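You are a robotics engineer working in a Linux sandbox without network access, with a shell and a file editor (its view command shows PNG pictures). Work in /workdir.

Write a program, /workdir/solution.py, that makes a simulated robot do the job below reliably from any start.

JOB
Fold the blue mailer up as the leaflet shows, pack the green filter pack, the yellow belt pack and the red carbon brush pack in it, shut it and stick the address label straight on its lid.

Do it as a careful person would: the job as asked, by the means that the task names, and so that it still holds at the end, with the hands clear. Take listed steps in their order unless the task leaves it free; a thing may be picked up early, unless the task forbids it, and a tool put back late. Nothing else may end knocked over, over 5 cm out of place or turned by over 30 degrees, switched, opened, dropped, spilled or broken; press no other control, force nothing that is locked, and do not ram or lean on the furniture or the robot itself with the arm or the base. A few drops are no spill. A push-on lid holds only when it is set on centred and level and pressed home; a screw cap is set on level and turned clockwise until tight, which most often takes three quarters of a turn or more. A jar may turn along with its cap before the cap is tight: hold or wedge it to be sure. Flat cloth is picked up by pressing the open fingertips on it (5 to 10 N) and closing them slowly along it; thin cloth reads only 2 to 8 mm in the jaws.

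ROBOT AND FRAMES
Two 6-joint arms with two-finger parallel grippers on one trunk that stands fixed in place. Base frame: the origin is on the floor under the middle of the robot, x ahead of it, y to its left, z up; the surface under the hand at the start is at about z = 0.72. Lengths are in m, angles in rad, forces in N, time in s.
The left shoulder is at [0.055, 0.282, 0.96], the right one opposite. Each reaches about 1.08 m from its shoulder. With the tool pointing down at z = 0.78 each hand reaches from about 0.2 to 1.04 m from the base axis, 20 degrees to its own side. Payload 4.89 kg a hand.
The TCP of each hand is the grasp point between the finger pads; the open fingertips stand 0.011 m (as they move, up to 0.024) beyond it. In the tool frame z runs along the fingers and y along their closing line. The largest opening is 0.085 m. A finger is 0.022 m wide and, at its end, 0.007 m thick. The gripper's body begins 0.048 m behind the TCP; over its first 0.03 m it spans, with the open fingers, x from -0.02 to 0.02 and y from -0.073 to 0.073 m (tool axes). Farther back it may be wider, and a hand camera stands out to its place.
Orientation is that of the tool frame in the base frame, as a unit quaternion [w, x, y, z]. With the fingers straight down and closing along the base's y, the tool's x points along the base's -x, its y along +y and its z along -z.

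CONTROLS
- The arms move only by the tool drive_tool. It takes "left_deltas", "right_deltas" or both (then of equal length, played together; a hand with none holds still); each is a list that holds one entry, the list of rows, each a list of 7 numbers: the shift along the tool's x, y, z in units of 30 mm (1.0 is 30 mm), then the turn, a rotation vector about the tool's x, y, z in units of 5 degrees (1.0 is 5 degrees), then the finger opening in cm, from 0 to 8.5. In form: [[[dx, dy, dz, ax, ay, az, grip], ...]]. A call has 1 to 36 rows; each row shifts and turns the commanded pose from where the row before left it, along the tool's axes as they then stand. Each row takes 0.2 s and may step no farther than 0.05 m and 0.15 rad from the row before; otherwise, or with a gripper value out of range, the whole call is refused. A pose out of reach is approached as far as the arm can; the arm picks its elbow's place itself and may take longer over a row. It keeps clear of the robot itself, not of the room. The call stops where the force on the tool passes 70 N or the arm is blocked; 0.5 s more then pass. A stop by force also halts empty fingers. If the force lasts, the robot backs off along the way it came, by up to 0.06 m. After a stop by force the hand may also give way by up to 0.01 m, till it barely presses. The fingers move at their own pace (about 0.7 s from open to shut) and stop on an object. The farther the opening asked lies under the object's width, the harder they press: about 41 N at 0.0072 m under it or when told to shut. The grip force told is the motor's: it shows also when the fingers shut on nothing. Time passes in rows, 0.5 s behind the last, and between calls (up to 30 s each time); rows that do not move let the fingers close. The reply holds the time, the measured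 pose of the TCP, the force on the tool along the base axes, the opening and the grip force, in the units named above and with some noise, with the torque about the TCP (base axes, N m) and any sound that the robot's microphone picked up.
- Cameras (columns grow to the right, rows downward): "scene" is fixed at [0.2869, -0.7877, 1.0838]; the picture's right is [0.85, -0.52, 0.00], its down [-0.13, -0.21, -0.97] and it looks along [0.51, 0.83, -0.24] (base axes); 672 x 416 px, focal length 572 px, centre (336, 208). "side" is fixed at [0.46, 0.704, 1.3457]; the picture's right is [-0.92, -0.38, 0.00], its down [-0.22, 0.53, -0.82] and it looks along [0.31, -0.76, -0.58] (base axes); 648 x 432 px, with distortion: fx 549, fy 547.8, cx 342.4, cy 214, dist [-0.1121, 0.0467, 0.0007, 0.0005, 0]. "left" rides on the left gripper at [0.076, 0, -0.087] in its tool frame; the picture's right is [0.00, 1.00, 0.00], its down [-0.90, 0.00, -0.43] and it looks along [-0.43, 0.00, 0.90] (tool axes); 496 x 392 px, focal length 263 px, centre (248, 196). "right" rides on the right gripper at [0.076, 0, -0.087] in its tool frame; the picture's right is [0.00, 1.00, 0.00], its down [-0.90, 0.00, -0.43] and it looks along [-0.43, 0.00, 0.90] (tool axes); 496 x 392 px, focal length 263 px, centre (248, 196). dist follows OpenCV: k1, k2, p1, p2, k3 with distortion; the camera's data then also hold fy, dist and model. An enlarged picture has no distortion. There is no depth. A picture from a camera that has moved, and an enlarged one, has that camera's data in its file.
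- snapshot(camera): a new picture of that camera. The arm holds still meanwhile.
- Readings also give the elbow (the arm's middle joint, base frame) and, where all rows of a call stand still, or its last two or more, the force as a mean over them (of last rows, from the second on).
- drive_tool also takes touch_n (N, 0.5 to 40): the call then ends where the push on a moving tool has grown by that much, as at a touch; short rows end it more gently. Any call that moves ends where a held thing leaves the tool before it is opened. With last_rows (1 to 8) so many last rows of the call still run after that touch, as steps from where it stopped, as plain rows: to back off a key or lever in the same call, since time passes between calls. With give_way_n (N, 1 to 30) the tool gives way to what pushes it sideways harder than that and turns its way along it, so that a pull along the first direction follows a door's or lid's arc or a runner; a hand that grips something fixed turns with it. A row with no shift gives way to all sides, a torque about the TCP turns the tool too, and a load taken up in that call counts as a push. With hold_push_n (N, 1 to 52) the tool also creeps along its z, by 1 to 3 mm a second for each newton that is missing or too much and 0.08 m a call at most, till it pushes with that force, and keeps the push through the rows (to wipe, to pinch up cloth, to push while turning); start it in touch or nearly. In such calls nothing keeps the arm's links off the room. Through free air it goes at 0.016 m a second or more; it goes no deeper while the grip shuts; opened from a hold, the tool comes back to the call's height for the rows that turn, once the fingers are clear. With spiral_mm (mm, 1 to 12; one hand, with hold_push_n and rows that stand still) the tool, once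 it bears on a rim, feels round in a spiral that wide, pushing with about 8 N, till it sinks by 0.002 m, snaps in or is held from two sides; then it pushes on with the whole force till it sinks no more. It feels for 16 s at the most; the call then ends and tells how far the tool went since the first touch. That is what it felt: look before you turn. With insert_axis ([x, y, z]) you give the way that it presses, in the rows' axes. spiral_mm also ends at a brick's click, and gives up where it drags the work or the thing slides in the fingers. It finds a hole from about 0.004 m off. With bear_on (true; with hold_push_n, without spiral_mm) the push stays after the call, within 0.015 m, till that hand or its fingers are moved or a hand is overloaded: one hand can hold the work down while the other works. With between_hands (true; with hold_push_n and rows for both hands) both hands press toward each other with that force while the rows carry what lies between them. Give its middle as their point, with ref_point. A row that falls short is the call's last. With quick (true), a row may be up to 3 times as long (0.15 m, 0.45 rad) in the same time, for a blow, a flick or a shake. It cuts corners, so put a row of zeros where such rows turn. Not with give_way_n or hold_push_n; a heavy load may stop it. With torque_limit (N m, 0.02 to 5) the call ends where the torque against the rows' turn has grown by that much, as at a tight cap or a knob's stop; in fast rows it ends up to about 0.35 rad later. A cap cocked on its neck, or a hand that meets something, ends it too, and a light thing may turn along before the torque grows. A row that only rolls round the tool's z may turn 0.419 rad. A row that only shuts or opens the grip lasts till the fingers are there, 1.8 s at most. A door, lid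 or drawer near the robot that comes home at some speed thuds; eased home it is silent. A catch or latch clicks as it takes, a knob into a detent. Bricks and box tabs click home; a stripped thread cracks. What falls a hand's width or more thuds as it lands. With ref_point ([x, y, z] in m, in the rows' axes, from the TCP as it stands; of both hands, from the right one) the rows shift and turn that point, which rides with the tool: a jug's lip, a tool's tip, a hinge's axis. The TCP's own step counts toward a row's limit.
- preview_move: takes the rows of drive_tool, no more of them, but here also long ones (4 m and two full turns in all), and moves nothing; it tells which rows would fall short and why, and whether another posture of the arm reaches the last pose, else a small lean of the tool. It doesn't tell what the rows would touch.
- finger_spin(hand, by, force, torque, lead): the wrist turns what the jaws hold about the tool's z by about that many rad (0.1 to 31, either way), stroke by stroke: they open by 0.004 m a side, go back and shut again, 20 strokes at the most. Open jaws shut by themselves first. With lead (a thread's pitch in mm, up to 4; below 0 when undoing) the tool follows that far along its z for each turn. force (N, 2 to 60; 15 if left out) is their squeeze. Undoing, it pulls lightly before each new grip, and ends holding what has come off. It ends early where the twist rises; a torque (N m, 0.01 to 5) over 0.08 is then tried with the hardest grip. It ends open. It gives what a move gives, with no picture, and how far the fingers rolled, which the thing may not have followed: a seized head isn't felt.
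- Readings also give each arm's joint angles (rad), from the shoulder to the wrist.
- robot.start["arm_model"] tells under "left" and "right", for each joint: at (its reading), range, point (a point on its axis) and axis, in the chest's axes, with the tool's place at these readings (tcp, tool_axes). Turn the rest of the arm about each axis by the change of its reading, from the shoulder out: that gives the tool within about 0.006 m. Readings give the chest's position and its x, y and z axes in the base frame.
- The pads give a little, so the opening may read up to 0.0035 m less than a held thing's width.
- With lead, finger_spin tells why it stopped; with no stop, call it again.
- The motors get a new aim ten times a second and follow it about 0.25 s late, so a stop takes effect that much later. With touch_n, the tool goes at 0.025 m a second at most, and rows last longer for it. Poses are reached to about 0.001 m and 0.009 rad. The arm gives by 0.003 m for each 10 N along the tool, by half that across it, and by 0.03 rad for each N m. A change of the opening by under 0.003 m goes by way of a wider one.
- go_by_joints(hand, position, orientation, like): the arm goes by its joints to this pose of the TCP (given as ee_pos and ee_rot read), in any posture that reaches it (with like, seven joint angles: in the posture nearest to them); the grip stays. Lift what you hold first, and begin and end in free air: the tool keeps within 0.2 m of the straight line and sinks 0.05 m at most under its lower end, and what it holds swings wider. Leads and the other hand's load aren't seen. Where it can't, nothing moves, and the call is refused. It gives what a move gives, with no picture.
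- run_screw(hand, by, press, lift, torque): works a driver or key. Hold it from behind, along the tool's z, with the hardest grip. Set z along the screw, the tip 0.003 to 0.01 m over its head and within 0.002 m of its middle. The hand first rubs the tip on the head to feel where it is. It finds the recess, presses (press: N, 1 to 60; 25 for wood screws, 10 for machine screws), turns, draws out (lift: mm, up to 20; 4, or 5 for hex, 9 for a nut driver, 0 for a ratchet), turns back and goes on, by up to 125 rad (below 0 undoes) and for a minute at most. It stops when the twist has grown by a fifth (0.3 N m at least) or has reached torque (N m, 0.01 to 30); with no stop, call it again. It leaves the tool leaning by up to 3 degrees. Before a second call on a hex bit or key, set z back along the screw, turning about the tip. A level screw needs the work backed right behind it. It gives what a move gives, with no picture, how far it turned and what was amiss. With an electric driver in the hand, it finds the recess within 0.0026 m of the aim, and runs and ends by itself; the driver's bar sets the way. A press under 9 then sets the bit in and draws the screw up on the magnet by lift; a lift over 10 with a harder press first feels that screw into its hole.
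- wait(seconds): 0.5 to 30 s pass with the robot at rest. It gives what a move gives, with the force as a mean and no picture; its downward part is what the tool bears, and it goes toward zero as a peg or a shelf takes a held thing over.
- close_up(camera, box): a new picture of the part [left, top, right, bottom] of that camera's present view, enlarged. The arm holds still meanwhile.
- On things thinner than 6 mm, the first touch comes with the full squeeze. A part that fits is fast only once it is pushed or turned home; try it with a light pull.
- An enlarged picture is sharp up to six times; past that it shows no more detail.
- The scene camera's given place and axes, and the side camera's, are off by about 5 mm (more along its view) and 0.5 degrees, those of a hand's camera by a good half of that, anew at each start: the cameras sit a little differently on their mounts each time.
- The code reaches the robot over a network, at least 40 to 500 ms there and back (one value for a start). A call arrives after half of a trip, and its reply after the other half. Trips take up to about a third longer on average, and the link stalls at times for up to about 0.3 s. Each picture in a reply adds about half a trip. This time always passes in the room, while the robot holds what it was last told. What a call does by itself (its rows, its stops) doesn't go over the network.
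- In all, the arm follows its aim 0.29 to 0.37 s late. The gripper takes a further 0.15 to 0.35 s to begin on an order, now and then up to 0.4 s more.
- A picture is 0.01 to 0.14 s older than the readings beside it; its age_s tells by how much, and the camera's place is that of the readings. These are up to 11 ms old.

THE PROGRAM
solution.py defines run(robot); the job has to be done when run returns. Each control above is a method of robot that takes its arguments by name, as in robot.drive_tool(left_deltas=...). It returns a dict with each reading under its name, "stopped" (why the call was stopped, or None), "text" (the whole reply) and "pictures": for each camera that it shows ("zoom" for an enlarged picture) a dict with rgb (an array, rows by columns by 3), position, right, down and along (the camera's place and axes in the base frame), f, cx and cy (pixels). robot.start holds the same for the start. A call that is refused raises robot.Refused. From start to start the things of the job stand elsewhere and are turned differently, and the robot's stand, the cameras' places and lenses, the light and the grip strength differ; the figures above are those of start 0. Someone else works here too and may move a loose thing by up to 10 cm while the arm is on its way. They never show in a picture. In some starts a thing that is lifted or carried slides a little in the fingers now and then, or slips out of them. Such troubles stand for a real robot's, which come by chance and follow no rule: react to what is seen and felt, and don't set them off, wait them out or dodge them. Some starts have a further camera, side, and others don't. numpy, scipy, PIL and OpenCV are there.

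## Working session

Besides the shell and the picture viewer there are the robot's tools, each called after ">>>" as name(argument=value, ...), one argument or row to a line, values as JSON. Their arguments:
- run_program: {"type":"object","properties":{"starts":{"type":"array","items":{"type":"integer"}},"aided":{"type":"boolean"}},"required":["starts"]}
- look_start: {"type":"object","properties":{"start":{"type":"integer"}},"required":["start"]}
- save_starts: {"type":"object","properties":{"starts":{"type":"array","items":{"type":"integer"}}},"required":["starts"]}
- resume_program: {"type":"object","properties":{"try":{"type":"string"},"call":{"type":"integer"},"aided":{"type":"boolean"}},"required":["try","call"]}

Start 0 reads:
t: 0.0
left_ee_pos: [0.6468, 0.2629, 0.9918]
left_ee_rot: [0.0, 0.0, 1.0, 0.0]
left_ft_force: [-0.2, -1.0, -0.1]
left_ft_torque: [0.0, -0.04, 0.02]
left_finger_gap: 0.0852
left_gripper_force: 0.0
left_joint angles: [0.038, 0.295, 0.0, 1.621, 1.916, 1.571, 0.038]
left_elbow: [0.183, 0.406, 1.3678]
right_ee_pos: [0.6494, -0.3051, 1.0458]
right_ee_rot: [0.0, 0.0, 1.0, 0.0]
right_ft_force: [-0.4, -0.7, -0.8]
right_ft_torque: [0.02, -0.01, 0.02]
right_finger_gap: 0.0854
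right_gripper_force: 0.1
right_joint angles: [-0.031, 0.244, 0.0, 1.545, 1.789, 1.571, -0.031]
right_elbow: [0.1627, -0.4143, 1.3695]
chest position: [0.0001, -0.0001, 0.9602]
chest axes: [[1.0, -0.0004, 0.0], [0.0004, 1.0, 0.0], [0.0, 0.0, 1.0]]
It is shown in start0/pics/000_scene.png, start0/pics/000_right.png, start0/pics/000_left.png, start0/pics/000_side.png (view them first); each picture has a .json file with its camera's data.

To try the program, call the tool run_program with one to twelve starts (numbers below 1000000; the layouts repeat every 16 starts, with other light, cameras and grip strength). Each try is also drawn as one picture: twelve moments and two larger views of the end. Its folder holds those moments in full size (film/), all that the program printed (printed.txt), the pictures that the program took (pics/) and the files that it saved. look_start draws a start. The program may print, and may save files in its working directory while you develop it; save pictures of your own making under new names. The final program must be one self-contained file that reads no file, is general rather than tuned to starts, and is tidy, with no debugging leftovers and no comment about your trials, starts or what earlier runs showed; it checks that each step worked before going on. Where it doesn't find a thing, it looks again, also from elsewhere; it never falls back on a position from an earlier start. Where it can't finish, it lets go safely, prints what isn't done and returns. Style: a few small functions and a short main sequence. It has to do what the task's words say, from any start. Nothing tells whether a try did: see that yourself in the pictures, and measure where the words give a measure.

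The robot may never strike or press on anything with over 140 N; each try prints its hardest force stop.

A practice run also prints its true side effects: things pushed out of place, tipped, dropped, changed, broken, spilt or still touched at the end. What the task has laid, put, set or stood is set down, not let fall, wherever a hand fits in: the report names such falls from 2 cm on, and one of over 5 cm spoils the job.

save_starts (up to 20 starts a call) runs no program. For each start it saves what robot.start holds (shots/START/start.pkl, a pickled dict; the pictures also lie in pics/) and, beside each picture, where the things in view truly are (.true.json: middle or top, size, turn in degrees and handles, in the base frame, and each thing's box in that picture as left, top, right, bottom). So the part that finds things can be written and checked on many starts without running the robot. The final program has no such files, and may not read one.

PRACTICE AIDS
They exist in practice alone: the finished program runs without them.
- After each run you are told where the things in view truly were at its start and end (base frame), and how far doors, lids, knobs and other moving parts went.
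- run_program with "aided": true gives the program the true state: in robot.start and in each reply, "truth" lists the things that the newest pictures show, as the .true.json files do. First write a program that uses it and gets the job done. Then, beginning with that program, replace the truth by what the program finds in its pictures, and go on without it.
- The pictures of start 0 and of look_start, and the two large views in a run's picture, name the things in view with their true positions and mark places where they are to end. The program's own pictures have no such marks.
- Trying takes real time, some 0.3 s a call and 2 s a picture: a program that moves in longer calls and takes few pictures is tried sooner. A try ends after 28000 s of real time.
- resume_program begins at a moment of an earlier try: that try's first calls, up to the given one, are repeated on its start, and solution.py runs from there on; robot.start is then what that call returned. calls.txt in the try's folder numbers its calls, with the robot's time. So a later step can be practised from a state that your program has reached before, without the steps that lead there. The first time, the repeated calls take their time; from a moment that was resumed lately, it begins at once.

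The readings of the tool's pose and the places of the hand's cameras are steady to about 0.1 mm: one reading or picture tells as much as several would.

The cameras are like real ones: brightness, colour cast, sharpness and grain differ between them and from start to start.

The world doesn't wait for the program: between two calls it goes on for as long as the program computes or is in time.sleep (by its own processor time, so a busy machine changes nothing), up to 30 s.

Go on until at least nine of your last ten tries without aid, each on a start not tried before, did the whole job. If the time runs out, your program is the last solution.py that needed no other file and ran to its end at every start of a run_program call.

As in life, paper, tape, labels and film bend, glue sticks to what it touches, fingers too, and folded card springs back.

```bash
cd /workdir; ls -laR . | head -60; cat start0/pics/*.json; nproc; free -g; python3 -c "import cv2, numpy, scipy; print(cv2.__version__, numpy.__version__, scipy.__version__)"
```

```text
.:
total 16
drwxr-xr-x  4 agent agent 4096 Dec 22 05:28 .
drwxr-xr-x 22 root  root  4096 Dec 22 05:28 ..
drwxr-xr-x  2 agent agent 4096 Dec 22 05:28 pics
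drwxr-xr-x  3 agent agent 4096 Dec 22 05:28 start0

./pics:
total 8
drwxr-xr-x 2 agent agent 4096 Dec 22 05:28 .
drwxr-xr-x 4 agent agent 4096 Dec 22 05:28 ..

./start0:
total 12
drwxr-xr-x 3 agent agent 4096 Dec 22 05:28 .
drwxr-xr-x 4 agent agent 4096 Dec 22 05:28 ..
drwxr-xr-x 2 agent agent 4096 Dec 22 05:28 pics

./start0/pics:
total 1280
drwxr-xr-x 2 agent agent   4096 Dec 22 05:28 .
drwxr-xr-x 3 agent agent   4096 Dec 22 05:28 ..
-rw-r--r-- 1 agent agent    193 Jan  1  1970 000_left.json
-rw-r--r-- 1 agent agent 244063 Jan  1  1970 000_left.png
-rw-r--r-- 1 agent agent    195 Jan  1  1970 000_right.json
-rw-r--r-- 1 agent agent 259708 Jan  1  1970 000_right.png
-rw-r--r-- 1 agent agent    199 Jan  1  1970 000_scene.json
-rw-r--r-- 1 agent agent 397373 Jan  1  1970 000_scene.png
-rw-r--r-- 1 agent agent    273 Jan  1  1970 000_side.json
-rw-r--r-- 1 agent agent 375367 Jan  1  1970 000_side.png
{"position": [0.5701, 0.2624, 1.0786], "right": [0.0002, 1.0, 0.0004], "down": [0.9024, -0.0004, 0.431], "along": [0.431, 0.0003, -0.9024], "f": 262.6, "cx": 248.0, "cy": 196.0, "age_s": 0.019}{"position": [0.5735, -0.305, 1.1329], "right": [0.0006, 1.0, 0.0007], "down": [0.9022, -0.0007, 0.4313], "along": [0.4313, 0.0004, -0.9022], "f": 262.6, "cx": 248.0, "cy": 196.0, "age_s": 0.022}{"position": [0.2869, -0.7877, 1.0838], "right": [0.8522, -0.5232, 0.0], "down": [-0.1267, -0.2064, -0.9702], "along": [0.5076, 0.8268, -0.2421], "f": 571.5, "cx": 336.0, "cy": 208.0, "age_s": 0.061}{"position": [0.46, 0.704, 1.3457], "right": [-0.9248, -0.3803, 0.0], "down": [-0.2192, 0.533, -0.8172], "along": [0.3108, -0.7558, -0.5763], "f": 549.0, "cx": 342.4, "cy": 214.0, "fy": 547.8, "dist": [-0.1121, 0.0467, 0.0007, 0.0005, 0], "model": "radial", "age_s": 0.054}2
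               total        used        free      shared  buff/cache   available
Mem:               3           0           3           0           0           3
Swap:              0           0           0
4.12.0 2.3.5 1.16.1
```

View /workdir/start0/pics/000_scene.png

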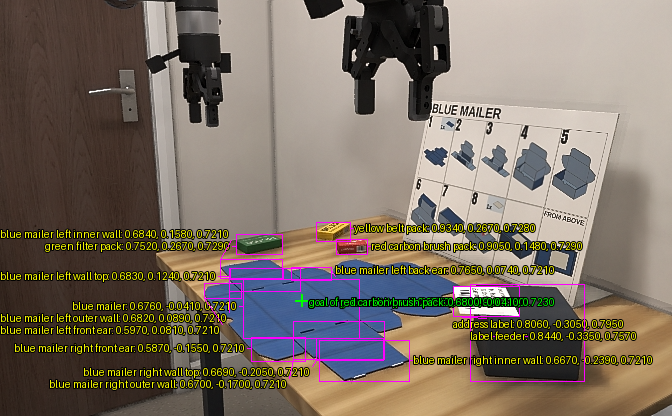

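View /workdir/start0/pics/000_side.png

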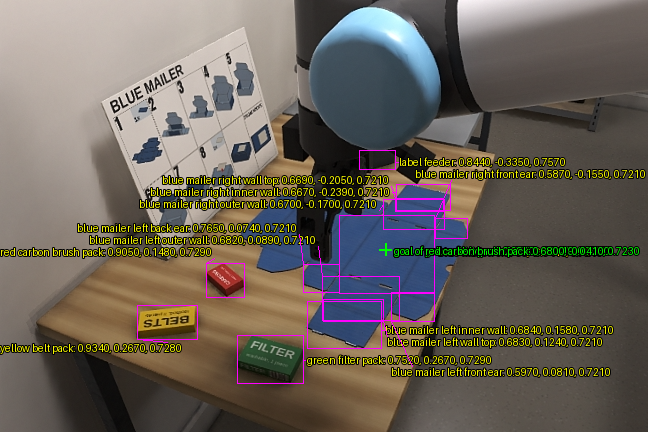

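View /workdir/start0/pics/000_left.png

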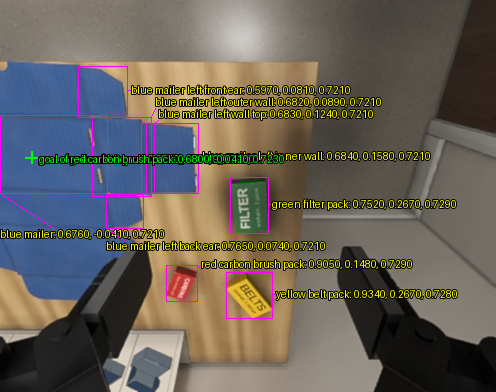

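View /workdir/start0/pics/000_right.png

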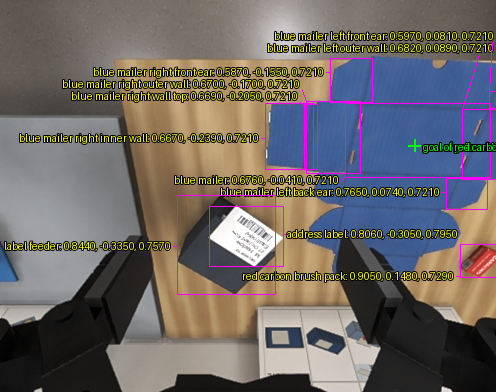

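>>> save_starts(
  starts=[0,1,2,3,4,5,6,7,8,9,10,11,12,13,14,15],
)

```text
shots/0: start.pkl, pics/000_scene.true.json, pics/000_right.true.json, pics/000_left.true.json, pics/000_side.true.json
shots/1: start.pkl, pics/000_scene.true.json, pics/000_right.true.json, pics/000_left.true.json, pics/000_side.true.json
shots/2: start.pkl, pics/000_scene.true.json, pics/000_right.true.json, pics/000_left.true.json, pics/000_side.true.json
shots/3: start.pkl, pics/000_scene.true.json, pics/000_right.true.json, pics/000_left.true.json, pics/000_side.true.json
shots/4: start.pkl, pics/000_scene.true.json, pics/000_right.true.json, pics/000_left.true.json, pics/000_side.true.json
shots/5: start.pkl, pics/000_scene.true.json, pics/000_right.true.json, pics/000_left.true.json, pics/000_side.true.json
shots/6: start.pkl, pics/000_scene.true.json, pics/000_right.true.json, pics/000_left.true.json, pics/000_side.true.json
shots/7: start.pkl, pics/000_scene.true.json, pics/000_right.true.json, pics/000_left.true.json, pics/000_side.true.json
shots/8: start.pkl, pics/000_scene.true.json, pics/000_right.true.json, pics/000_left.true.json, pics/000_side.true.json
shots/9: start.pkl, pics/000_scene.true.json, pics/000_right.true.json, pics/000_left.true.json, pics/000_side.true.json
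shots/10: start.pkl, pics/000_scene.true.json, pics/000_right.true.json, pics/000_left.true.json, pics/000_side.true.json
shots/11: start.pkl, pics/000_scene.true.json, pics/000_right.true.json, pics/000_left.true.json, pics/000_side.true.json
shots/12: start.pkl, pics/000_scene.true.json, pics/000_right.true.json, pics/000_left.true.json, pics/000_side.true.json
shots/13: start.pkl, pics/000_scene.true.json, pics/000_right.true.json, pics/000_left.true.json, pics/000_side.true.json
shots/14: start.pkl, pics/000_scene.true.json, pics/000_right.true.json, pics/000_left.true.json, pics/000_side.true.json
shots/15: start.pkl, pics/000_scene.true.json, pics/000_right.true.json, pics/000_left.true.json, pics/000_side.true.json
```

```bash
cd /workdir; ls shots/0 shots/0/pics; cat shots/0/pics/000_scene.true.json; echo; cat shots/0/pics/000_right.true.json; echo; python3 -c "
import pickle
s=pickle.load(open('shots/0/start.pkl','rb'))
for k,v in s.items():
    if k=='pictures':
        for c,p in v.items(): print(c,{a:(b.shape if hasattr(b,'shape') and b.ndim>1 else b) for a,b in p.items()})
    else: print(k,':',v)
"; pip list 2>/dev/null
```

```text
shots/0:
pics
start.pkl

shots/0/pics:
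000_left.json
000_left.png
000_left.true.json
000_right.json
000_right.png
000_right.true.json
000_scene.json
000_scene.png
000_scene.true.json
000_side.json
000_side.png
000_side.true.json
{"time_s": 0.0, "things": [{"name": "blue mailer", "centre": [0.676, -0.041, 0.721], "size": [0.196, 0.107, 0.003], "yaw": -92.0, "tilt": 0, "foot_top_z": [0.72, 0.723], "box": [243, 279, 359, 338]}, {"name": "green filter pack", "centre": [0.752, 0.267, 0.729], "size": [0.082, 0.05, 0.018], "yaw": -176.0, "tilt": 0, "foot_top_z": [0.72, 0.738], "box": [236, 234, 282, 254]}, {"name": "blue mailer inside", "top": [0.68, -0.041, 0.723], "size": [0.152, 0.08], "yaw": -92.0}, {"name": "yellow belt pack", "centre": [0.934, 0.267, 0.728], "size": [0.086, 0.042, 0.017], "yaw": 32.0, "tilt": 0, "foot_top_z": [0.72, 0.737], "box": [316, 222, 350, 241]}, {"name": "red carbon brush pack", "centre": [0.905, 0.148, 0.729], "size": [0.058, 0.036, 0.018], "yaw": -23.0, "tilt": 0, "foot_top_z": [0.72, 0.738], "box": [336, 239, 367, 254]}, {"name": "address label", "centre": [0.806, -0.305, 0.795], "size": [0.09, 0.07, 0.0], "yaw": -128.0, "tilt": 0, "foot_top_z": [0.795, 0.796], "box": [453, 286, 519, 316]}, {"name": "blue mailer left inner wall", "centre": [0.684, 0.158, 0.721], "handles": [[0.686, 0.182, 0.721]], "moves": "turns", "axis": [1.0, -0.04, 0.0], "pivot": [0.683, 0.127, 0.721], "now": 0.0, "shut_open": [90.0, 0.0], "box": [220, 259, 282, 278]}, {"name": "blue mailer left wall top", "centre": [0.683, 0.124, 0.721], "moves": "turns", "axis": [1.0, -0.04, 0.0], "pivot": [0.683, 0.121, 0.721], "now": 0.0, "shut_open": [90.0, 0.0], "box": [230, 268, 283, 279]}, {"name": "blue mailer left outer wall", "centre": [0.682, 0.089, 0.721], "moves": "turns", "axis": [1.0, -0.04, 0.0], "pivot": [0.68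, 0.058, 0.721], "now": -0.0, "shut_open": [90.0, 0.0], "box": [229, 268, 300, 291]}, {"name": "blue mailer left front ear", "centre": [0.597, 0.081, 0.721], "handles": [[0.602, 0.099, 0.721]], "moves": "turns", "axis": [1.0, -0.04, 0.0], "pivot": [0.594, 0.058, 0.721], "now": -0.0, "shut_open": [90.0, 0.0], "box": [204, 283, 241, 298]}, {"name": "blue mailer right inner wall", "centre": [0.667, -0.239, 0.721], "handles": [[0.666, -0.263, 0.721]], "moves": "turns", "axis": [-1.0, 0.04, 0.0], "pivot": [0.669, -0.208, 0.721], "now": 0.0, "shut_open": [90.0, 0.0], "box": [319, 340, 409, 381]}, {"name": "blue mailer right wall top", "centre": [0.669, -0.205, 0.721], "moves": "turns", "axis": [-1.0, 0.04, 0.0], "pivot": [0.669, -0.202, 0.721], "now": 0.0, "shut_open": [90.0, 0.0], "box": [316, 338, 383, 360]}, {"name": "blue mailer left back ear", "centre": [0.765, 0.074, 0.721], "handles": [[0.761, 0.092, 0.721]], "moves": "turns", "axis": [1.0, -0.04, 0.0], "pivot": [0.766, 0.051, 0.721], "now": 0.0, "shut_open": [90.0, 0.0], "box": [291, 267, 331, 280]}, {"name": "label feeder", "centre": [0.844, -0.335, 0.757], "size": [0.12, 0.118, 0.075], "yaw": -128.0, "tilt": 0, "foot_top_z": [0.72, 0.795], "box": [470, 284, 584, 381]}, {"name": "blue mailer right outer wall", "centre": [0.67, -0.17, 0.721], "moves": "turns", "axis": [-1.0, 0.04, 0.0], "pivot": [0.672, -0.139, 0.721], "now": -0.0, "shut_open": [90.0, 0.0], "box": [293, 321, 384, 359]}, {"name": "blue mailer right front ear", "centre": [0.587, -0.155, 0.721], "handles": [[0.59, -0.173, 0.721]], "moves": "turns", "axis": [-1.0, 0.04, 0.0], "pivot": [0.586, -0.132, 0.721], "now": -0.0, "shut_open": [90.0, 0.0], "box": [251, 337, 305, 361]}]}
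{"time_s": 0.0, "things": [{"name": "blue mailer", "centre": [0.676, -0.041, 0.721], "size": [0.196, 0.107, 0.003], "yaw": -92.0, "tilt": 0, "foot_top_z": [0.72, 0.723], "box": [345, 103, 490, 177]}, {"name": "green filter pack", "centre": [0.752, 0.267, 0.729], "size": [0.082, 0.05, 0.018], "yaw": -176.0, "tilt": 0, "foot_top_z": [0.72, 0.738]}, {"name": "blue mailer inside", "top": [0.68, -0.041, 0.723], "size": [0.152, 0.08], "yaw": -92.0}, {"name": "yellow belt pack", "centre": [0.934, 0.267, 0.728], "size": [0.086, 0.042, 0.017], "yaw": 32.0, "tilt": 0, "foot_top_z": [0.72, 0.737]}, {"name": "red carbon brush pack", "centre": [0.905, 0.148, 0.729], "size": [0.058, 0.036, 0.018], "yaw": -23.0, "tilt": 0, "foot_top_z": [0.72, 0.738], "box": [460, 244, 496, 277]}, {"name": "address label", "centre": [0.806, -0.305, 0.795], "size": [0.09, 0.07, 0.0], "yaw": -128.0, "tilt": 0, "foot_top_z": [0.795, 0.796], "box": [209, 206, 283, 266]}, {"name": "blue mailer left inner wall", "centre": [0.684, 0.158, 0.721], "handles": [[0.686, 0.182, 0.721]], "moves": "turns", "axis": [1.0, -0.04, 0.0], "pivot": [0.683, 0.127, 0.721], "now": 0.0, "shut_open": [90.0, 0.0]}, {"name": "blue mailer left wall top", "centre": [0.683, 0.124, 0.721], "moves": "turns", "axis": [1.0, -0.04, 0.0], "pivot": [0.683, 0.121, 0.721], "now": 0.0, "shut_open": [90.0, 0.0]}, {"name": "blue mailer left outer wall", "centre": [0.682, 0.089, 0.721], "moves": "turns", "axis": [1.0, -0.04, 0.0], "pivot": [0.68, 0.058, 0.721], "now": -0.0, "shut_open": [90.0, 0.0], "box": [462, 109, 496, 179]}, {"name": "blue mailer left front ear", "centre": [0.597, 0.081, 0.721], "handles": [[0.602, 0.099, 0.721]], "moves": "turns", "axis": [1.0, -0.04, 0.0], "pivot": [0.594, 0.058, 0.721], "now": -0.0, "shut_open": [90.0, 0.0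], "box": [489, 91, 496, 108]}, {"name": "blue mailer right inner wall", "centre": [0.667, -0.239, 0.721], "handles": [[0.666, -0.263, 0.721]], "moves": "turns", "axis": [-1.0, 0.04, 0.0], "pivot": [0.669, -0.208, 0.721], "now": 0.0, "shut_open": [90.0, 0.0], "box": [265, 103, 313, 169]}, {"name": "blue mailer right wall top", "centre": [0.669, -0.205, 0.721], "moves": "turns", "axis": [-1.0, 0.04, 0.0], "pivot": [0.669, -0.202, 0.721], "now": 0.0, "shut_open": [90.0, 0.0], "box": [304, 104, 317, 169]}, {"name": "blue mailer left back ear", "centre": [0.765, 0.074, 0.721], "handles": [[0.761, 0.092, 0.721]], "moves": "turns", "axis": [1.0, -0.04, 0.0], "pivot": [0.766, 0.051, 0.721], "now": 0.0, "shut_open": [90.0, 0.0], "box": [446, 178, 487, 209]}, {"name": "label feeder", "centre": [0.844, -0.335, 0.757], "size": [0.12, 0.118, 0.075], "yaw": -128.0, "tilt": 0, "foot_top_z": [0.72, 0.795], "box": [177, 195, 275, 294]}, {"name": "blue mailer right outer wall", "centre": [0.67, -0.17, 0.721], "moves": "turns", "axis": [-1.0, 0.04, 0.0], "pivot": [0.672, -0.139, 0.721], "now": -0.0, "shut_open": [90.0, 0.0], "box": [306, 101, 360, 173]}, {"name": "blue mailer right front ear", "centre": [0.587, -0.155, 0.721], "handles": [[0.59, -0.173, 0.721]], "moves": "turns", "axis": [-1.0, 0.04, 0.0], "pivot": [0.586, -0.132, 0.721], "now": -0.0, "shut_open": [90.0, 0.0], "box": [330, 58, 372, 102]}]}
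stopped : None
text : t: 0.0
left_ee_pos: [0.6468, 0.2629, 0.9918]
left_ee_rot: [0.0, 0.0, 1.0, 0.0]
left_ft_force: [-0.2, -1.0, -0.1]
left_ft_torque: [0.0, -0.04, 0.02]
left_finger_gap: 0.0852
left_gripper_force: 0.0
left_joint angles: [0.038, 0.295, 0.0, 1.621, 1.916, 1.571, 0.038]
left_elbow: [0.183, 0.406, 1.3678]
right_ee_pos: [0.6494, -0.3051, 1.0458]
right_ee_rot: [0.0, 0.0, 1.0, 0.0]
right_ft_force: [-0.4, -0.7, -0.8]
right_ft_torque: [0.02, -0.01, 0.02]
right_finger_gap: 0.0854
right_gripper_force: 0.1
right_joint angles: [-0.031, 0.244, 0.0, 1.545, 1.789, 1.571, -0.031]
right_elbow: [0.1627, -0.4143, 1.3695]
chest position: [0.0001, -0.0001, 0.9602]
chest axes: [[1.0, -0.0004, 0.0], [0.0004, 1.0, 0.0], [0.0, 0.0, 1.0]]
t : 0.0
left_ee_pos : [0.6468, 0.2629, 0.9918]
left_ee_rot : [0.0, 0.0, 1.0, 0.0]
left_ft_force : [-0.2, -1.0, -0.1]
left_ft_torque : [0.0, -0.04, 0.02]
left_finger_gap : 0.0852
left_gripper_force : 0.0
left_joint angles : [0.038, 0.295, 0.0, 1.621, 1.916, 1.571, 0.038]
left_elbow : [0.183, 0.406, 1.3678]
right_ee_pos : [0.6494, -0.3051, 1.0458]
right_ee_rot : [0.0, 0.0, 1.0, 0.0]
right_ft_force : [-0.4, -0.7, -0.8]
right_ft_torque : [0.02, -0.01, 0.02]
right_finger_gap : 0.0854
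right_gripper_force : 0.1
right_joint angles : [-0.031, 0.244, 0.0, 1.545, 1.789, 1.571, -0.031]
right_elbow : [0.1627, -0.4143, 1.3695]
chest position : [0.0001, -0.0001, 0.9602]
chest axes : [[1.0, -0.0004, 0.0], [0.0004, 1.0, 0.0], [0.0, 0.0, 1.0]]
scene {'position': array([ 0.2869, -0.7877,  1.0838]), 'right': array([ 0.8522, -0.5232,  0.    ]), 'down': array([-0.1267, -0.2064, -0.9702]), 'along': array([ 0.5076,  0.8268, -0.2421]), 'f': 571.5, 'cx': 336.0, 'cy': 208.0, 'age_s': 0.061, 'rgb': (416, 672, 3)}
right {'position': array([ 0.5735, -0.305 ,  1.1329]), 'right': array([6.e-04, 1.e+00, 7.e-04]), 'down': array([ 9.022e-01, -7.000e-04,  4.313e-01]), 'along': array([ 4.313e-01,  4.000e-04, -9.022e-01]), 'f': 262.6, 'cx': 248.0, 'cy': 196.0, 'age_s': 0.022, 'rgb': (392, 496, 3)}
left {'position': array([0.5701, 0.2624, 1.0786]), 'right': array([2.e-04, 1.e+00, 4.e-04]), 'down': array([ 9.024e-01, -4.000e-04,  4.310e-01]), 'along': array([ 4.310e-01,  3.000e-04, -9.024e-01]), 'f': 262.6, 'cx': 248.0, 'cy': 196.0, 'age_s': 0.019, 'rgb': (392, 496, 3)}
side {'position': array([0.46  , 0.704 , 1.3457]), 'right': array([-0.9248, -0.3803,  0.    ]), 'down': array([-0.2192,  0.533 , -0.8172]), 'along': array([ 0.3108, -0.7558, -0.5763]), 'f': 549.0, 'cx': 342.4, 'cy': 214.0, 'fy': 547.8, 'dist': array([-0.1121,  0.0467,  0.0007,  0.0005,  0.    ]), 'model': 'radial', 'age_s': 0.054, 'rgb': (432, 648, 3)}
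arm_model : {'left': {'at': [0.03857, 0.29461, 0.0, 1.62141, 1.91602, 1.5708, 0.03822], 'range': [[-2.96706, 2.96706], [-1.65806, 1.95477], [0.0, 0.0], [0.03491, 2.86234], [-1.15192, 4.76475], [-2.96706, 2.96706], [-3.05433, 3.05433]], 'point': [[0.06, 0.42, 0.0], [0.0547, 0.2821, 0.0], [0.0547, 0.2821, 0.0], [0.183, 0.4082, 0.4067], [0.5516, 0.394, 0.2741], [0.5467, 0.2671, 0.2741], [0.6466, 0.2632, 0.174]], 'axis': [[0.0, 0.0, -1.0], [0.0386, 0.9993, 0.0], [0.0, 0.0, 0.0], [0.0386, 0.9993, 0.0], [-0.0386, -0.9993, 0.0], [0.9993, -0.0386, 0.0], [0.0, 0.0001, 1.0]], 'slides': [False, False, False, False, False, False, False], 'tcp': [0.6466, 0.2632, 0.032], 'tool_axes': [[-1.0, 0.0004, 0.0], [0.0004, 1.0, -0.0001], [0.0, -0.0001, -1.0]]}, 'right': {'at': [-0.03211, 0.24417, 0.0, 1.54409, 1.78844, 1.57097, -0.03159], 'range': [[-2.96706, 2.96706], [-1.65806, 1.95477], [0.0, 0.0], [0.03491, 2.86234], [-1.15192, 4.76475], [-2.96706, 2.96706], [-3.05433, 3.05433]], 'point': [[0.06, -0.42, 0.0], [0.0644, -0.2821, 0.0], [0.0644, -0.2821, 0.0], [0.1629, -0.4163, 0.4124], [0.5455, -0.4286, 0.3278], [0.5496, -0.3016, 0.3278], [0.6495, -0.3048, 0.2278]], 'axis': [[0.0, 0.0, 1.0], [0.032, 0.9995, 0.0], [0.0, 0.0, 0.0], [0.032, 0.9995, 0.0], [-0.032, -0.9995, 0.0], [-0.9995, 0.032, 0.0], [0.0, -0.0001, -1.0]], 'slides': [False, False, False, False, False, False, False], 'tcp': [0.6495, -0.3049, 0.0857], 'tool_axes': [[-1.0, 0.0004, 0.0], [0.0004, 1.0, -0.0001], [0.0, -0.0001, -1.0]]}}
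```

View /workdir/shots/0/pics/000_scene.png

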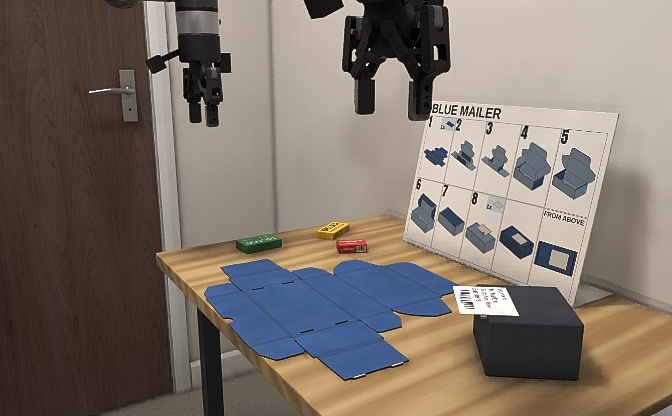

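```bash
cd /workdir; cat > summ.py <<'E'
import json,glob,pickle,numpy as np
for s in range(16):
    th={}
    for f in glob.glob(f'shots/{s}/pics/*.true.json'):
        for t in json.load(open(f))['things']: th[t['name']]=t
    st=pickle.load(open(f'shots/{s}/start.pkl','rb'))
    print('== start',s,list(st['pictures']),st['left_ee_pos'],st['right_ee_pos'],st['chest position'])
    for n,t in th.items():
        if 'size' in t: print('  ',n,t.get('centre',t.get('top')),t['size'],t['yaw'])
    if s<2: print([n for n in th])
E
python3 summ.py
python3 - <<'E'
from PIL import Image
ims=[Image.open(f'/workdir/shots/{s}/pics/000_scene.png') for s in range(16)]
W,H=500,310
m=Image.new('RGB',(W*4,H*4))
for i,im in enumerate(ims): m.paste(im.resize((W,H)),((i%4)*W,(i//4)*H))
m.save('/tmp/m.png')
print([im.size for im in ims])
E
```

```text
== start 0 ['scene', 'right', 'left', 'side'] [0.6468, 0.2629, 0.9918] [0.6494, -0.3051, 1.0458] [0.0001, -0.0001, 0.9602]
   blue mailer [0.676, -0.041, 0.721] [0.196, 0.107, 0.003] -92.0
   green filter pack [0.752, 0.267, 0.729] [0.082, 0.05, 0.018] -176.0
   blue mailer inside [0.68, -0.041, 0.723] [0.152, 0.08] -92.0
   yellow belt pack [0.934, 0.267, 0.728] [0.086, 0.042, 0.017] 32.0
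   red carbon brush pack [0.905, 0.148, 0.729] [0.058, 0.036, 0.018] -23.0
   address label [0.806, -0.305, 0.795] [0.09, 0.07, 0.0] -128.0
   label feeder [0.844, -0.335, 0.757] [0.12, 0.118, 0.075] -128.0
['blue mailer', 'green filter pack', 'blue mailer inside', 'yellow belt pack', 'red carbon brush pack', 'address label', 'blue mailer left inner wall', 'blue mailer left wall top', 'blue mailer left outer wall', 'blue mailer left front ear', 'blue mailer right inner wall', 'blue mailer right wall top', 'blue mailer left back ear', 'label feeder', 'blue mailer right outer wall', 'blue mailer right front ear']
== start 1 ['scene', 'right', 'left', 'side'] [0.6544, 0.2766, 1.0083] [0.5984, -0.252, 1.014] [0.0001, -0.0001, 0.96]
   blue mailer [0.741, -0.013, 0.721] [0.196, 0.107, 0.003] -69.0
   green filter pack [0.719, 0.281, 0.729] [0.082, 0.05, 0.018] 59.0
   blue mailer inside [0.745, -0.012, 0.723] [0.152, 0.08] -69.0
   yellow belt pack [0.877, 0.22, 0.728] [0.086, 0.042, 0.017] 165.0
   red carbon brush pack [0.879, 0.302, 0.729] [0.058, 0.036, 0.018] 55.0
   address label [0.92, -0.245, 0.795] [0.09, 0.07, 0.0] -100.0
['blue mailer', 'green filter pack', 'blue mailer inside', 'yellow belt pack', 'red carbon brush pack', 'address label', 'blue mailer left inner wall', 'blue mailer left wall top', 'blue mailer right front ear', 'blue mailer left outer wall', 'blue mailer left back ear', 'blue mailer left front ear', 'blue mailer right wall top', 'blue mailer front wall', 'blue mailer right inner wall', 'blue mailer right outer wall']
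== start 2 ['scene', 'right', 'left', 'side'] [0.6275, 0.2791, 0.9775] [0.6413, -0.1761, 0.9997] [0.0001, -0.0002, 0.9598]
   blue mailer [0.745, 0.058, 0.721] [0.196, 0.107, 0.003] -127.0
   green filter pack [0.79, 0.37, 0.729] [0.082, 0.05, 0.018] 119.0
   blue mailer inside [0.748, 0.055, 0.723] [0.152, 0.08] -127.0
   yellow belt pack [0.92, 0.256, 0.728] [0.086, 0.042, 0.017] 121.0
   red carbon brush pack [1.009, 0.125, 0.729] [0.058, 0.036, 0.018] -59.0
   address label [0.83, -0.299, 0.795] [0.09, 0.07, 0.0] -95.0
== start 3 ['scene', 'right', 'left', 'side'] [0.5256, 0.3522, 0.9901] [0.6139, -0.1461, 0.9742] [-0.0002, -0.0, 0.96]
   blue mailer [0.711, 0.025, 0.721] [0.196, 0.107, 0.003] -114.0
   green filter pack [0.737, 0.313, 0.729] [0.082, 0.05, 0.018] 150.0
   blue mailer inside [0.715, 0.023, 0.723] [0.152, 0.08] -114.0
   yellow belt pack [1.025, 0.352, 0.728] [0.086, 0.042, 0.017] 100.0
   red carbon brush pack [0.957, 0.2, 0.729] [0.058, 0.036, 0.018] -137.0
   address label [0.909, -0.281, 0.795] [0.09, 0.07, 0.0] -94.0
== start 4 ['scene', 'right', 'left', 'side'] [0.5282, 0.1878, 0.9863] [0.5556, -0.232, 0.9961] [0.0001, -0.0001, 0.9601]
   blue mailer [0.684, -0.075, 0.721] [0.196, 0.107, 0.003] -84.0
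   green filter pack [0.689, 0.254, 0.729] [0.082, 0.05, 0.018] 144.0
   blue mailer inside [0.688, -0.075, 0.723] [0.152, 0.08] -84.0
   yellow belt pack [0.839, 0.262, 0.728] [0.086, 0.042, 0.017] -49.0
   red carbon brush pack [0.92, 0.137, 0.729] [0.058, 0.036, 0.018] 74.0
   address label [0.921, -0.377, 0.795] [0.09, 0.07, 0.0] -94.0
== start 5 ['scene', 'right', 'left', 'side'] [0.5729, 0.2222, 1.0328] [0.6644, -0.2558, 1.0266] [-0.0, -0.0001, 0.9602]
   blue mailer [0.717, -0.102, 0.721] [0.196, 0.107, 0.003] -90.0
   green filter pack [0.909, 0.164, 0.729] [0.082, 0.05, 0.018] 133.0
   blue mailer inside [0.721, -0.102, 0.723] [0.152, 0.08] -90.0
   yellow belt pack [0.662, 0.253, 0.728] [0.086, 0.042, 0.017] 48.0
   red carbon brush pack [0.968, 0.061, 0.729] [0.058, 0.036, 0.018] -178.0
   address label [0.852, -0.356, 0.795] [0.09, 0.07, 0.0] -53.0
   label feeder [0.891, -0.328, 0.757] [0.12, 0.118, 0.075] -53.0
== start 6 ['scene', 'right', 'left', 'side'] [0.596, 0.3954, 0.971] [0.6792, -0.1796, 0.9742] [0.0, 0.0001, 0.9601]
   blue mailer [0.751, 0.047, 0.721] [0.196, 0.107, 0.003] -128.0
   green filter pack [0.637, 0.298, 0.729] [0.082, 0.05, 0.018] 144.0
   blue mailer inside [0.754, 0.045, 0.723] [0.152, 0.08] -128.0
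   yellow belt pack [0.864, 0.362, 0.728] [0.086, 0.042, 0.017] -3.0
   red carbon brush pack [0.935, 0.282, 0.729] [0.058, 0.036, 0.018] 52.0
   address label [0.854, -0.286, 0.795] [0.09, 0.07, 0.0] -69.0
   label feeder [0.899, -0.269, 0.757] [0.12, 0.118, 0.075] -69.0
== start 7 ['scene', 'right', 'left', 'side'] [0.6122, 0.354, 1.0576] [0.5528, -0.0933, 1.046] [-0.0, 0.0, 0.9601]
   blue mailer [0.695, 0.059, 0.721] [0.196, 0.107, 0.003] -80.0
   green filter pack [0.721, 0.403, 0.729] [0.082, 0.05, 0.018] 17.0
   blue mailer inside [0.699, 0.06, 0.723] [0.152, 0.08] -80.0
   yellow belt pack [0.847, 0.412, 0.728] [0.086, 0.042, 0.017] 10.0
   red carbon brush pack [0.782, 0.307, 0.729] [0.058, 0.036, 0.018] 155.0
   address label [0.69, -0.246, 0.795] [0.09, 0.07, 0.0] -77.0
   label feeder [0.737, -0.235, 0.757] [0.12, 0.118, 0.075] -77.0
== start 8 ['scene', 'right', 'left', 'side'] [0.6351, 0.3915, 1.0291] [0.6114, -0.2101, 1.0227] [0.0002, -0.0001, 0.9599]
   blue mailer [0.763, 0.055, 0.721] [0.196, 0.107, 0.003] -96.0
   green filter pack [0.76, 0.425, 0.729] [0.082, 0.05, 0.018] -19.0
   blue mailer inside [0.767, 0.055, 0.723] [0.152, 0.08] -96.0
   yellow belt pack [1.048, 0.378, 0.728] [0.086, 0.042, 0.017] -108.0
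   red carbon brush pack [0.964, 0.283, 0.729] [0.058, 0.036, 0.018] 45.0
   address label [1.009, -0.247, 0.795] [0.09, 0.07, 0.0] -79.0
== start 9 ['scene', 'right', 'left', 'side'] [0.5491, 0.2861, 1.049] [0.6692, -0.2441, 1.0296] [-0.0, 0.0002, 0.9601]
   blue mailer [0.727, -0.053, 0.721] [0.196, 0.107, 0.003] -99.0
   green filter pack [0.745, 0.25, 0.729] [0.082, 0.05, 0.018] 58.0
   blue mailer inside [0.731, -0.053, 0.723] [0.152, 0.08] -99.0
   yellow belt pack [0.892, 0.246, 0.728] [0.086, 0.042, 0.017] -66.0
   red carbon brush pack [1.005, 0.091, 0.729] [0.058, 0.036, 0.018] -131.0
   address label [0.909, -0.394, 0.795] [0.09, 0.07, 0.0] -77.0
== start 10 ['scene', 'right', 'left', 'side'] [0.5827, 0.2599, 1.0527] [0.6936, -0.2898, 1.0381] [-0.0, -0.0001, 0.9601]
   blue mailer [0.719, 0.02, 0.721] [0.196, 0.107, 0.003] -109.0
   green filter pack [0.855, 0.32, 0.729] [0.082, 0.05, 0.018] 134.0
   blue mailer inside [0.723, 0.019, 0.723] [0.152, 0.08] -109.0
   yellow belt pack [0.98, 0.279, 0.728] [0.086, 0.042, 0.017] 146.0
   red carbon brush pack [0.911, 0.192, 0.729] [0.058, 0.036, 0.018] 151.0
   address label [1.002, -0.314, 0.795] [0.09, 0.07, 0.0] -104.0
== start 11 ['scene', 'right', 'left', 'side'] [0.5933, 0.2266, 1.0607] [0.6802, -0.2941, 1.045] [0.0001, -0.0, 0.96]
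   blue mailer [0.648, -0.106, 0.721] [0.196, 0.107, 0.003] -77.0
   green filter pack [0.462, 0.15, 0.729] [0.082, 0.05, 0.018] 71.0
   blue mailer inside [0.652, -0.105, 0.723] [0.152, 0.08] -77.0
   yellow belt pack [0.644, 0.342, 0.728] [0.086, 0.042, 0.017] -124.0
   red carbon brush pack [0.686, 0.23, 0.729] [0.058, 0.036, 0.018] -66.0
   address label [0.94, -0.314, 0.795] [0.09, 0.07, 0.0] -49.0
== start 12 ['scene', 'right', 'left', 'side'] [0.5931, 0.1664, 0.9613] [0.6092, -0.3004, 0.9855] [-0.0001, 0.0, 0.96]
   blue mailer [0.576, -0.161, 0.721] [0.196, 0.107, 0.003] -57.0
   green filter pack [0.604, 0.23, 0.729] [0.082, 0.05, 0.018] -31.0
   blue mailer inside [0.579, -0.158, 0.723] [0.152, 0.08] -57.0
   yellow belt pack [0.575, 0.094, 0.728] [0.086, 0.042, 0.017] 116.0
   red carbon brush pack [0.346, 0.036, 0.729] [0.058, 0.036, 0.018] 64.0
   address label [0.873, -0.241, 0.795] [0.09, 0.07, 0.0] -62.0
   leaflet [0.87, 0.077, 0.869] [0.42, 0.105, 0.298] -44.0
== start 13 ['scene', 'right', 'left', 'side'] [0.6163, 0.2993, 1.0082] [0.5421, -0.1427, 0.9585] [-0.0001, 0.0, 0.9599]
   blue mailer [0.757, -0.003, 0.721] [0.196, 0.107, 0.003] -101.0
   green filter pack [0.711, 0.273, 0.729] [0.082, 0.05, 0.018] 153.0
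   blue mailer inside [0.761, -0.004, 0.723] [0.152, 0.08] -101.0
   yellow belt pack [0.933, 0.309, 0.728] [0.086, 0.042, 0.017] 33.0
   red carbon brush pack [0.749, 0.366, 0.729] [0.058, 0.036, 0.018] -96.0
   address label [0.897, -0.288, 0.795] [0.09, 0.07, 0.0] -98.0
== start 14 ['scene', 'right', 'left', 'side'] [0.5547, 0.4422, 1.0099] [0.5508, -0.1042, 0.9612] [-0.0001, -0.0, 0.9599]
   blue mailer [0.732, 0.098, 0.721] [0.196, 0.107, 0.003] -74.0
   green filter pack [0.871, 0.426, 0.729] [0.082, 0.05, 0.018] 87.0
   blue mailer inside [0.736, 0.099, 0.723] [0.152, 0.08] -74.0
   yellow belt pack [0.669, 0.439, 0.728] [0.086, 0.042, 0.017] -99.0
   red carbon brush pack [0.819, 0.322, 0.729] [0.058, 0.036, 0.018] 169.0
   address label [0.771, -0.206, 0.795] [0.09, 0.07, 0.0] -113.0
   label feeder [0.815, -0.225, 0.757] [0.12, 0.118, 0.075] -113.0
== start 15 ['scene', 'right', 'left', 'side'] [0.6954, 0.3785, 1.0264] [0.7168, -0.3677, 0.9836] [-0.0001, -0.0001, 0.96]
   blue mailer [0.713, -0.056, 0.721] [0.196, 0.107, 0.003] -79.0
   green filter pack [0.773, 0.216, 0.729] [0.082, 0.05, 0.018] 50.0
   blue mailer inside [0.717, -0.055, 0.723] [0.152, 0.08] -79.0
   yellow belt pack [0.983, 0.263, 0.728] [0.086, 0.042, 0.017] -132.0
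   red carbon brush pack [1.004, 0.14, 0.729] [0.058, 0.036, 0.018] -107.0
   address label [0.859, -0.393, 0.795] [0.09, 0.07, 0.0] -90.0
   label feeder [0.907, -0.393, 0.757] [0.12, 0.118, 0.075] -90.0
[(672, 416), (672, 416), (672, 416), (672, 416), (672, 416), (672, 416), (672, 416), (672, 416), (672, 416), (672, 416), (672, 416), (672, 416), (672, 416), (672, 416), (672, 416), (672, 416)]
```

View /tmp/m.png

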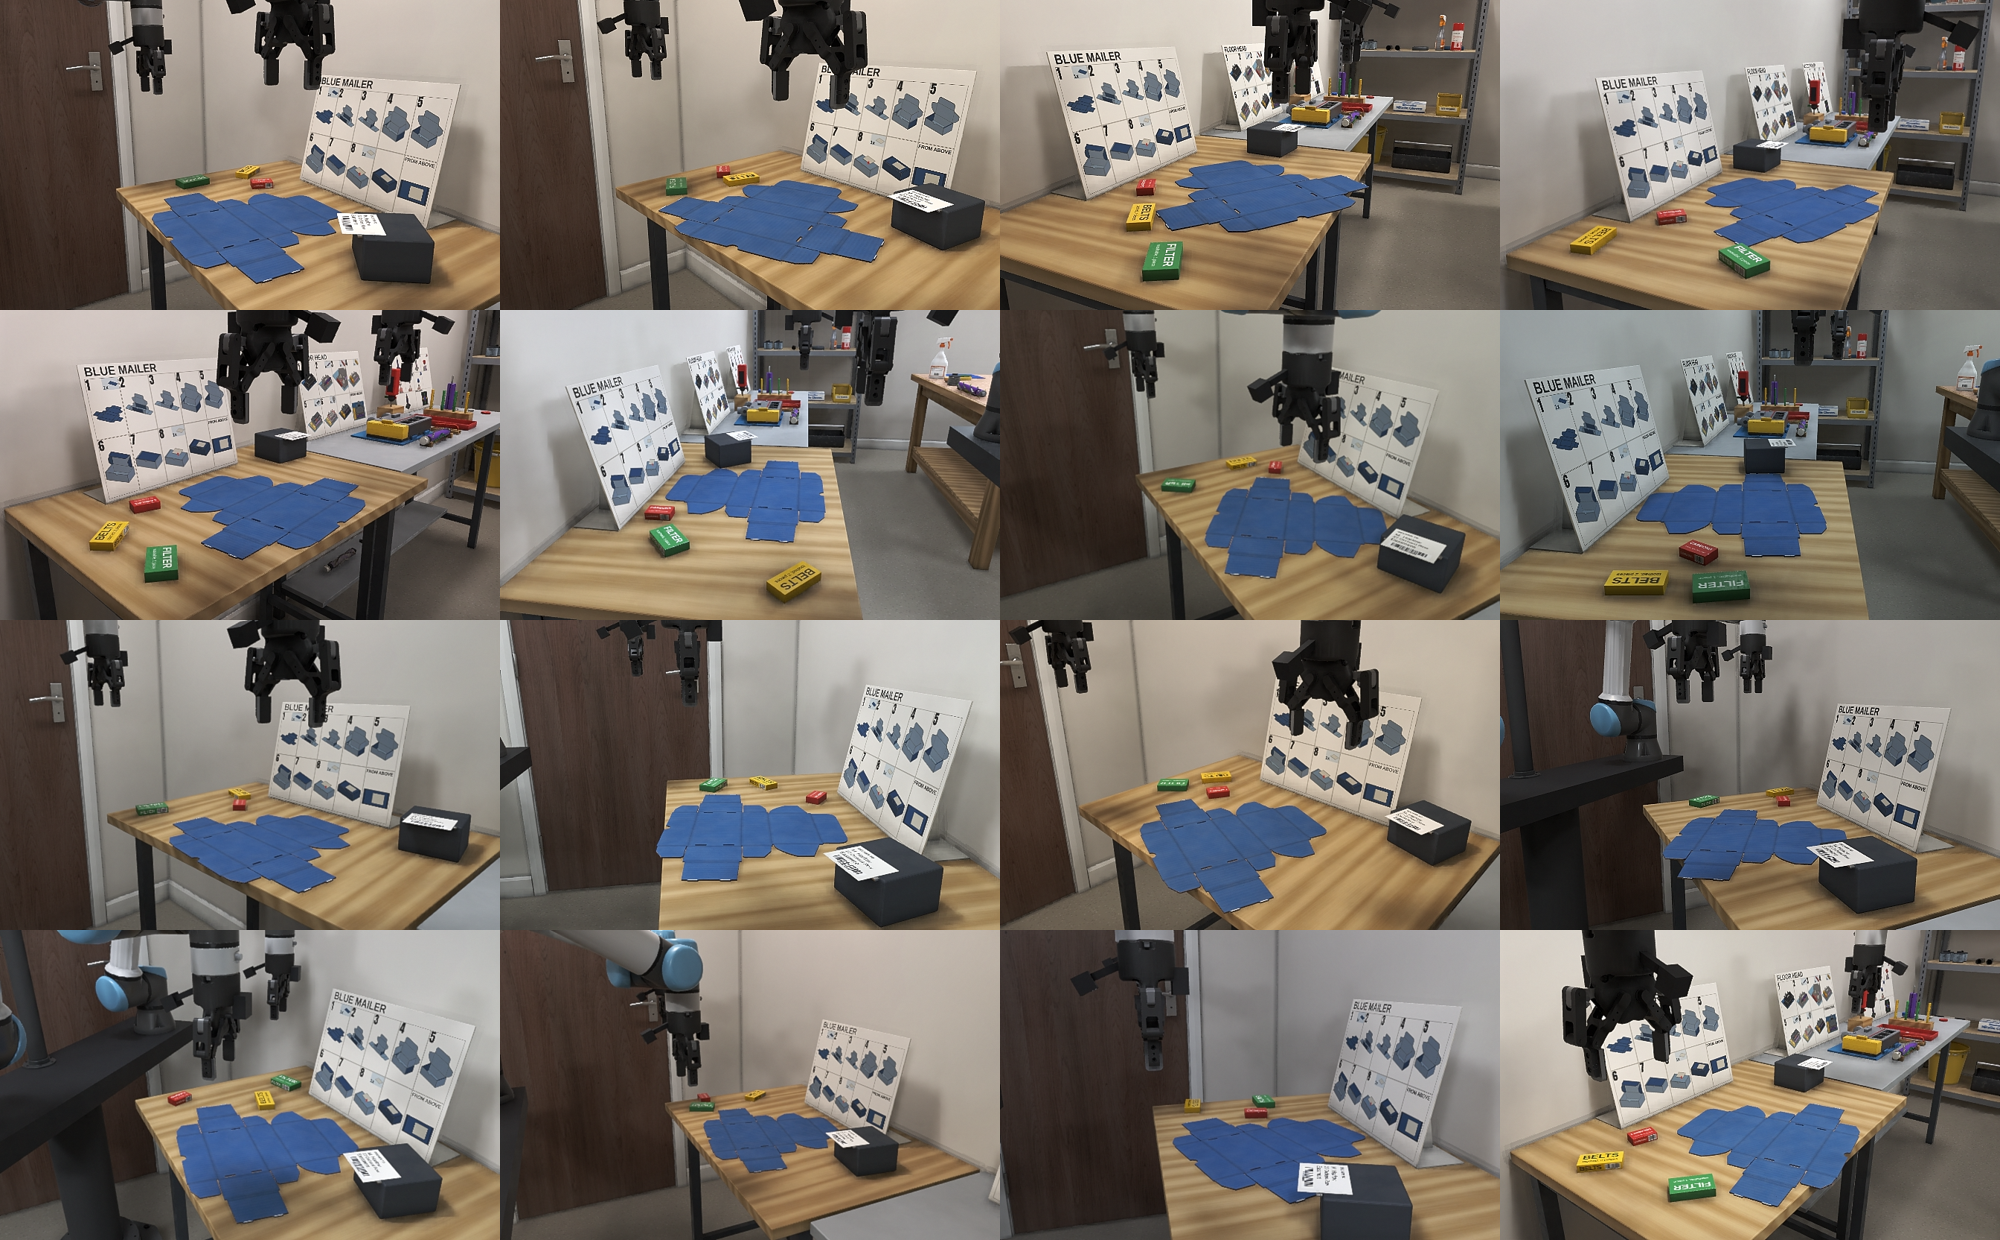

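```bash
cd /workdir; cat > base.py <<'E'
import numpy as np, cv2, json, pickle, os, sys
from scipy.spatial.transform import Rotation as Rot, Slerp
np.set_printoptions(precision=4, suppress=True, linewidth=160)
def qmat(q): return Rot.from_quat([q[1],q[2],q[3],q[0]]).as_matrix()
def matq(R):
    x,y,z,w=Rot.from_matrix(R).as_quat(); return [w,x,y,z]
def rz(d): return Rot.from_euler('z',d,degrees=True).as_matrix()
def ry(d): return Rot.from_euler('y',d,degrees=True).as_matrix()
def rx(d): return Rot.from_euler('x',d,degrees=True).as_matrix()
DOWN=np.diag([-1.,1.,-1.])
def rows_to(p,R,p2,R2,g,step=0.04,turn=0.13):
    rv=Rot.from_matrix(R.T@R2).as_rotvec()
    n=int(max(1,np.ceil(np.linalg.norm(p2-p)/step),np.ceil(np.linalg.norm(rv)/turn)))
    rows=[];Rc=R
    for i in range(n):
        d=Rc.T@(p2-p)/n
        rows.append([*(d/0.03),*(np.degrees(rv/n)/5),g])
        Rc=Rc@Rot.from_rotvec(rv/n).as_matrix()
    return [[float(x) for x in r] for r in rows]
E
cat > solution.py <<'E'
import sys,os
sys.path.insert(0,'/workdir')
print(os.getcwd(), os.path.exists('/workdir/base.py'))
E
cat base.py >> solution.py
cat >> solution.py <<'E'
def run(robot):
    st=robot.start
    print(json.dumps(st.get('truth'),default=str)[:300])
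    print([a for a in dir(robot) if not a.startswith('_')])
    def go(h,p2,R2,g=8.5):
        nonlocal st
        rows=rows_to(np.array(st[h+'_ee_pos']),qmat(st[h+'_ee_rot']),np.array(p2),R2,g)
        st=robot.drive_tool(**{h+'_deltas':[rows]})
        print(st['text']); print(list(st['pictures']), list(st))
    r=robot.close_up(camera='scene',box=[400,95,625,310]); print(r['text'])
    robot.close_up(camera='scene',box=[410,110,520,190])
    robot.close_up(camera='scene',box=[505,115,615,205])
    robot.close_up(camera='scene',box=[400,175,510,265])
    robot.close_up(camera='scene',box=[490,195,600,290])
    robot.close_up(camera='scene',box=[200,250,460,390])
    robot.close_up(camera='scene',box=[440,270,600,390])
    go('left',[0.6,0.4,1.05],DOWN)
    go('right',[0.78,-0.04,1.0],DOWN@ry(25))
    r=robot.snapshot(camera='right'); print(r['text'])
    go('right',[0.72,-0.04,0.95],DOWN@ry(25))
    r=robot.snapshot(camera='right')
    for b in ([0,0,248,196],[248,0,496,196],[0,196,248,392],[248,196,496,392],[124,98,372,294]):
        r=robot.close_up(camera='right',box=b)
    print(r['text'])
    go('right',[0.85,-0.1,0.95],DOWN@ry(-45))
    r=robot.snapshot(camera='right')
    robot.close_up(camera='right',box=[100,40,400,280])
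E
```

```text
(no output)
```

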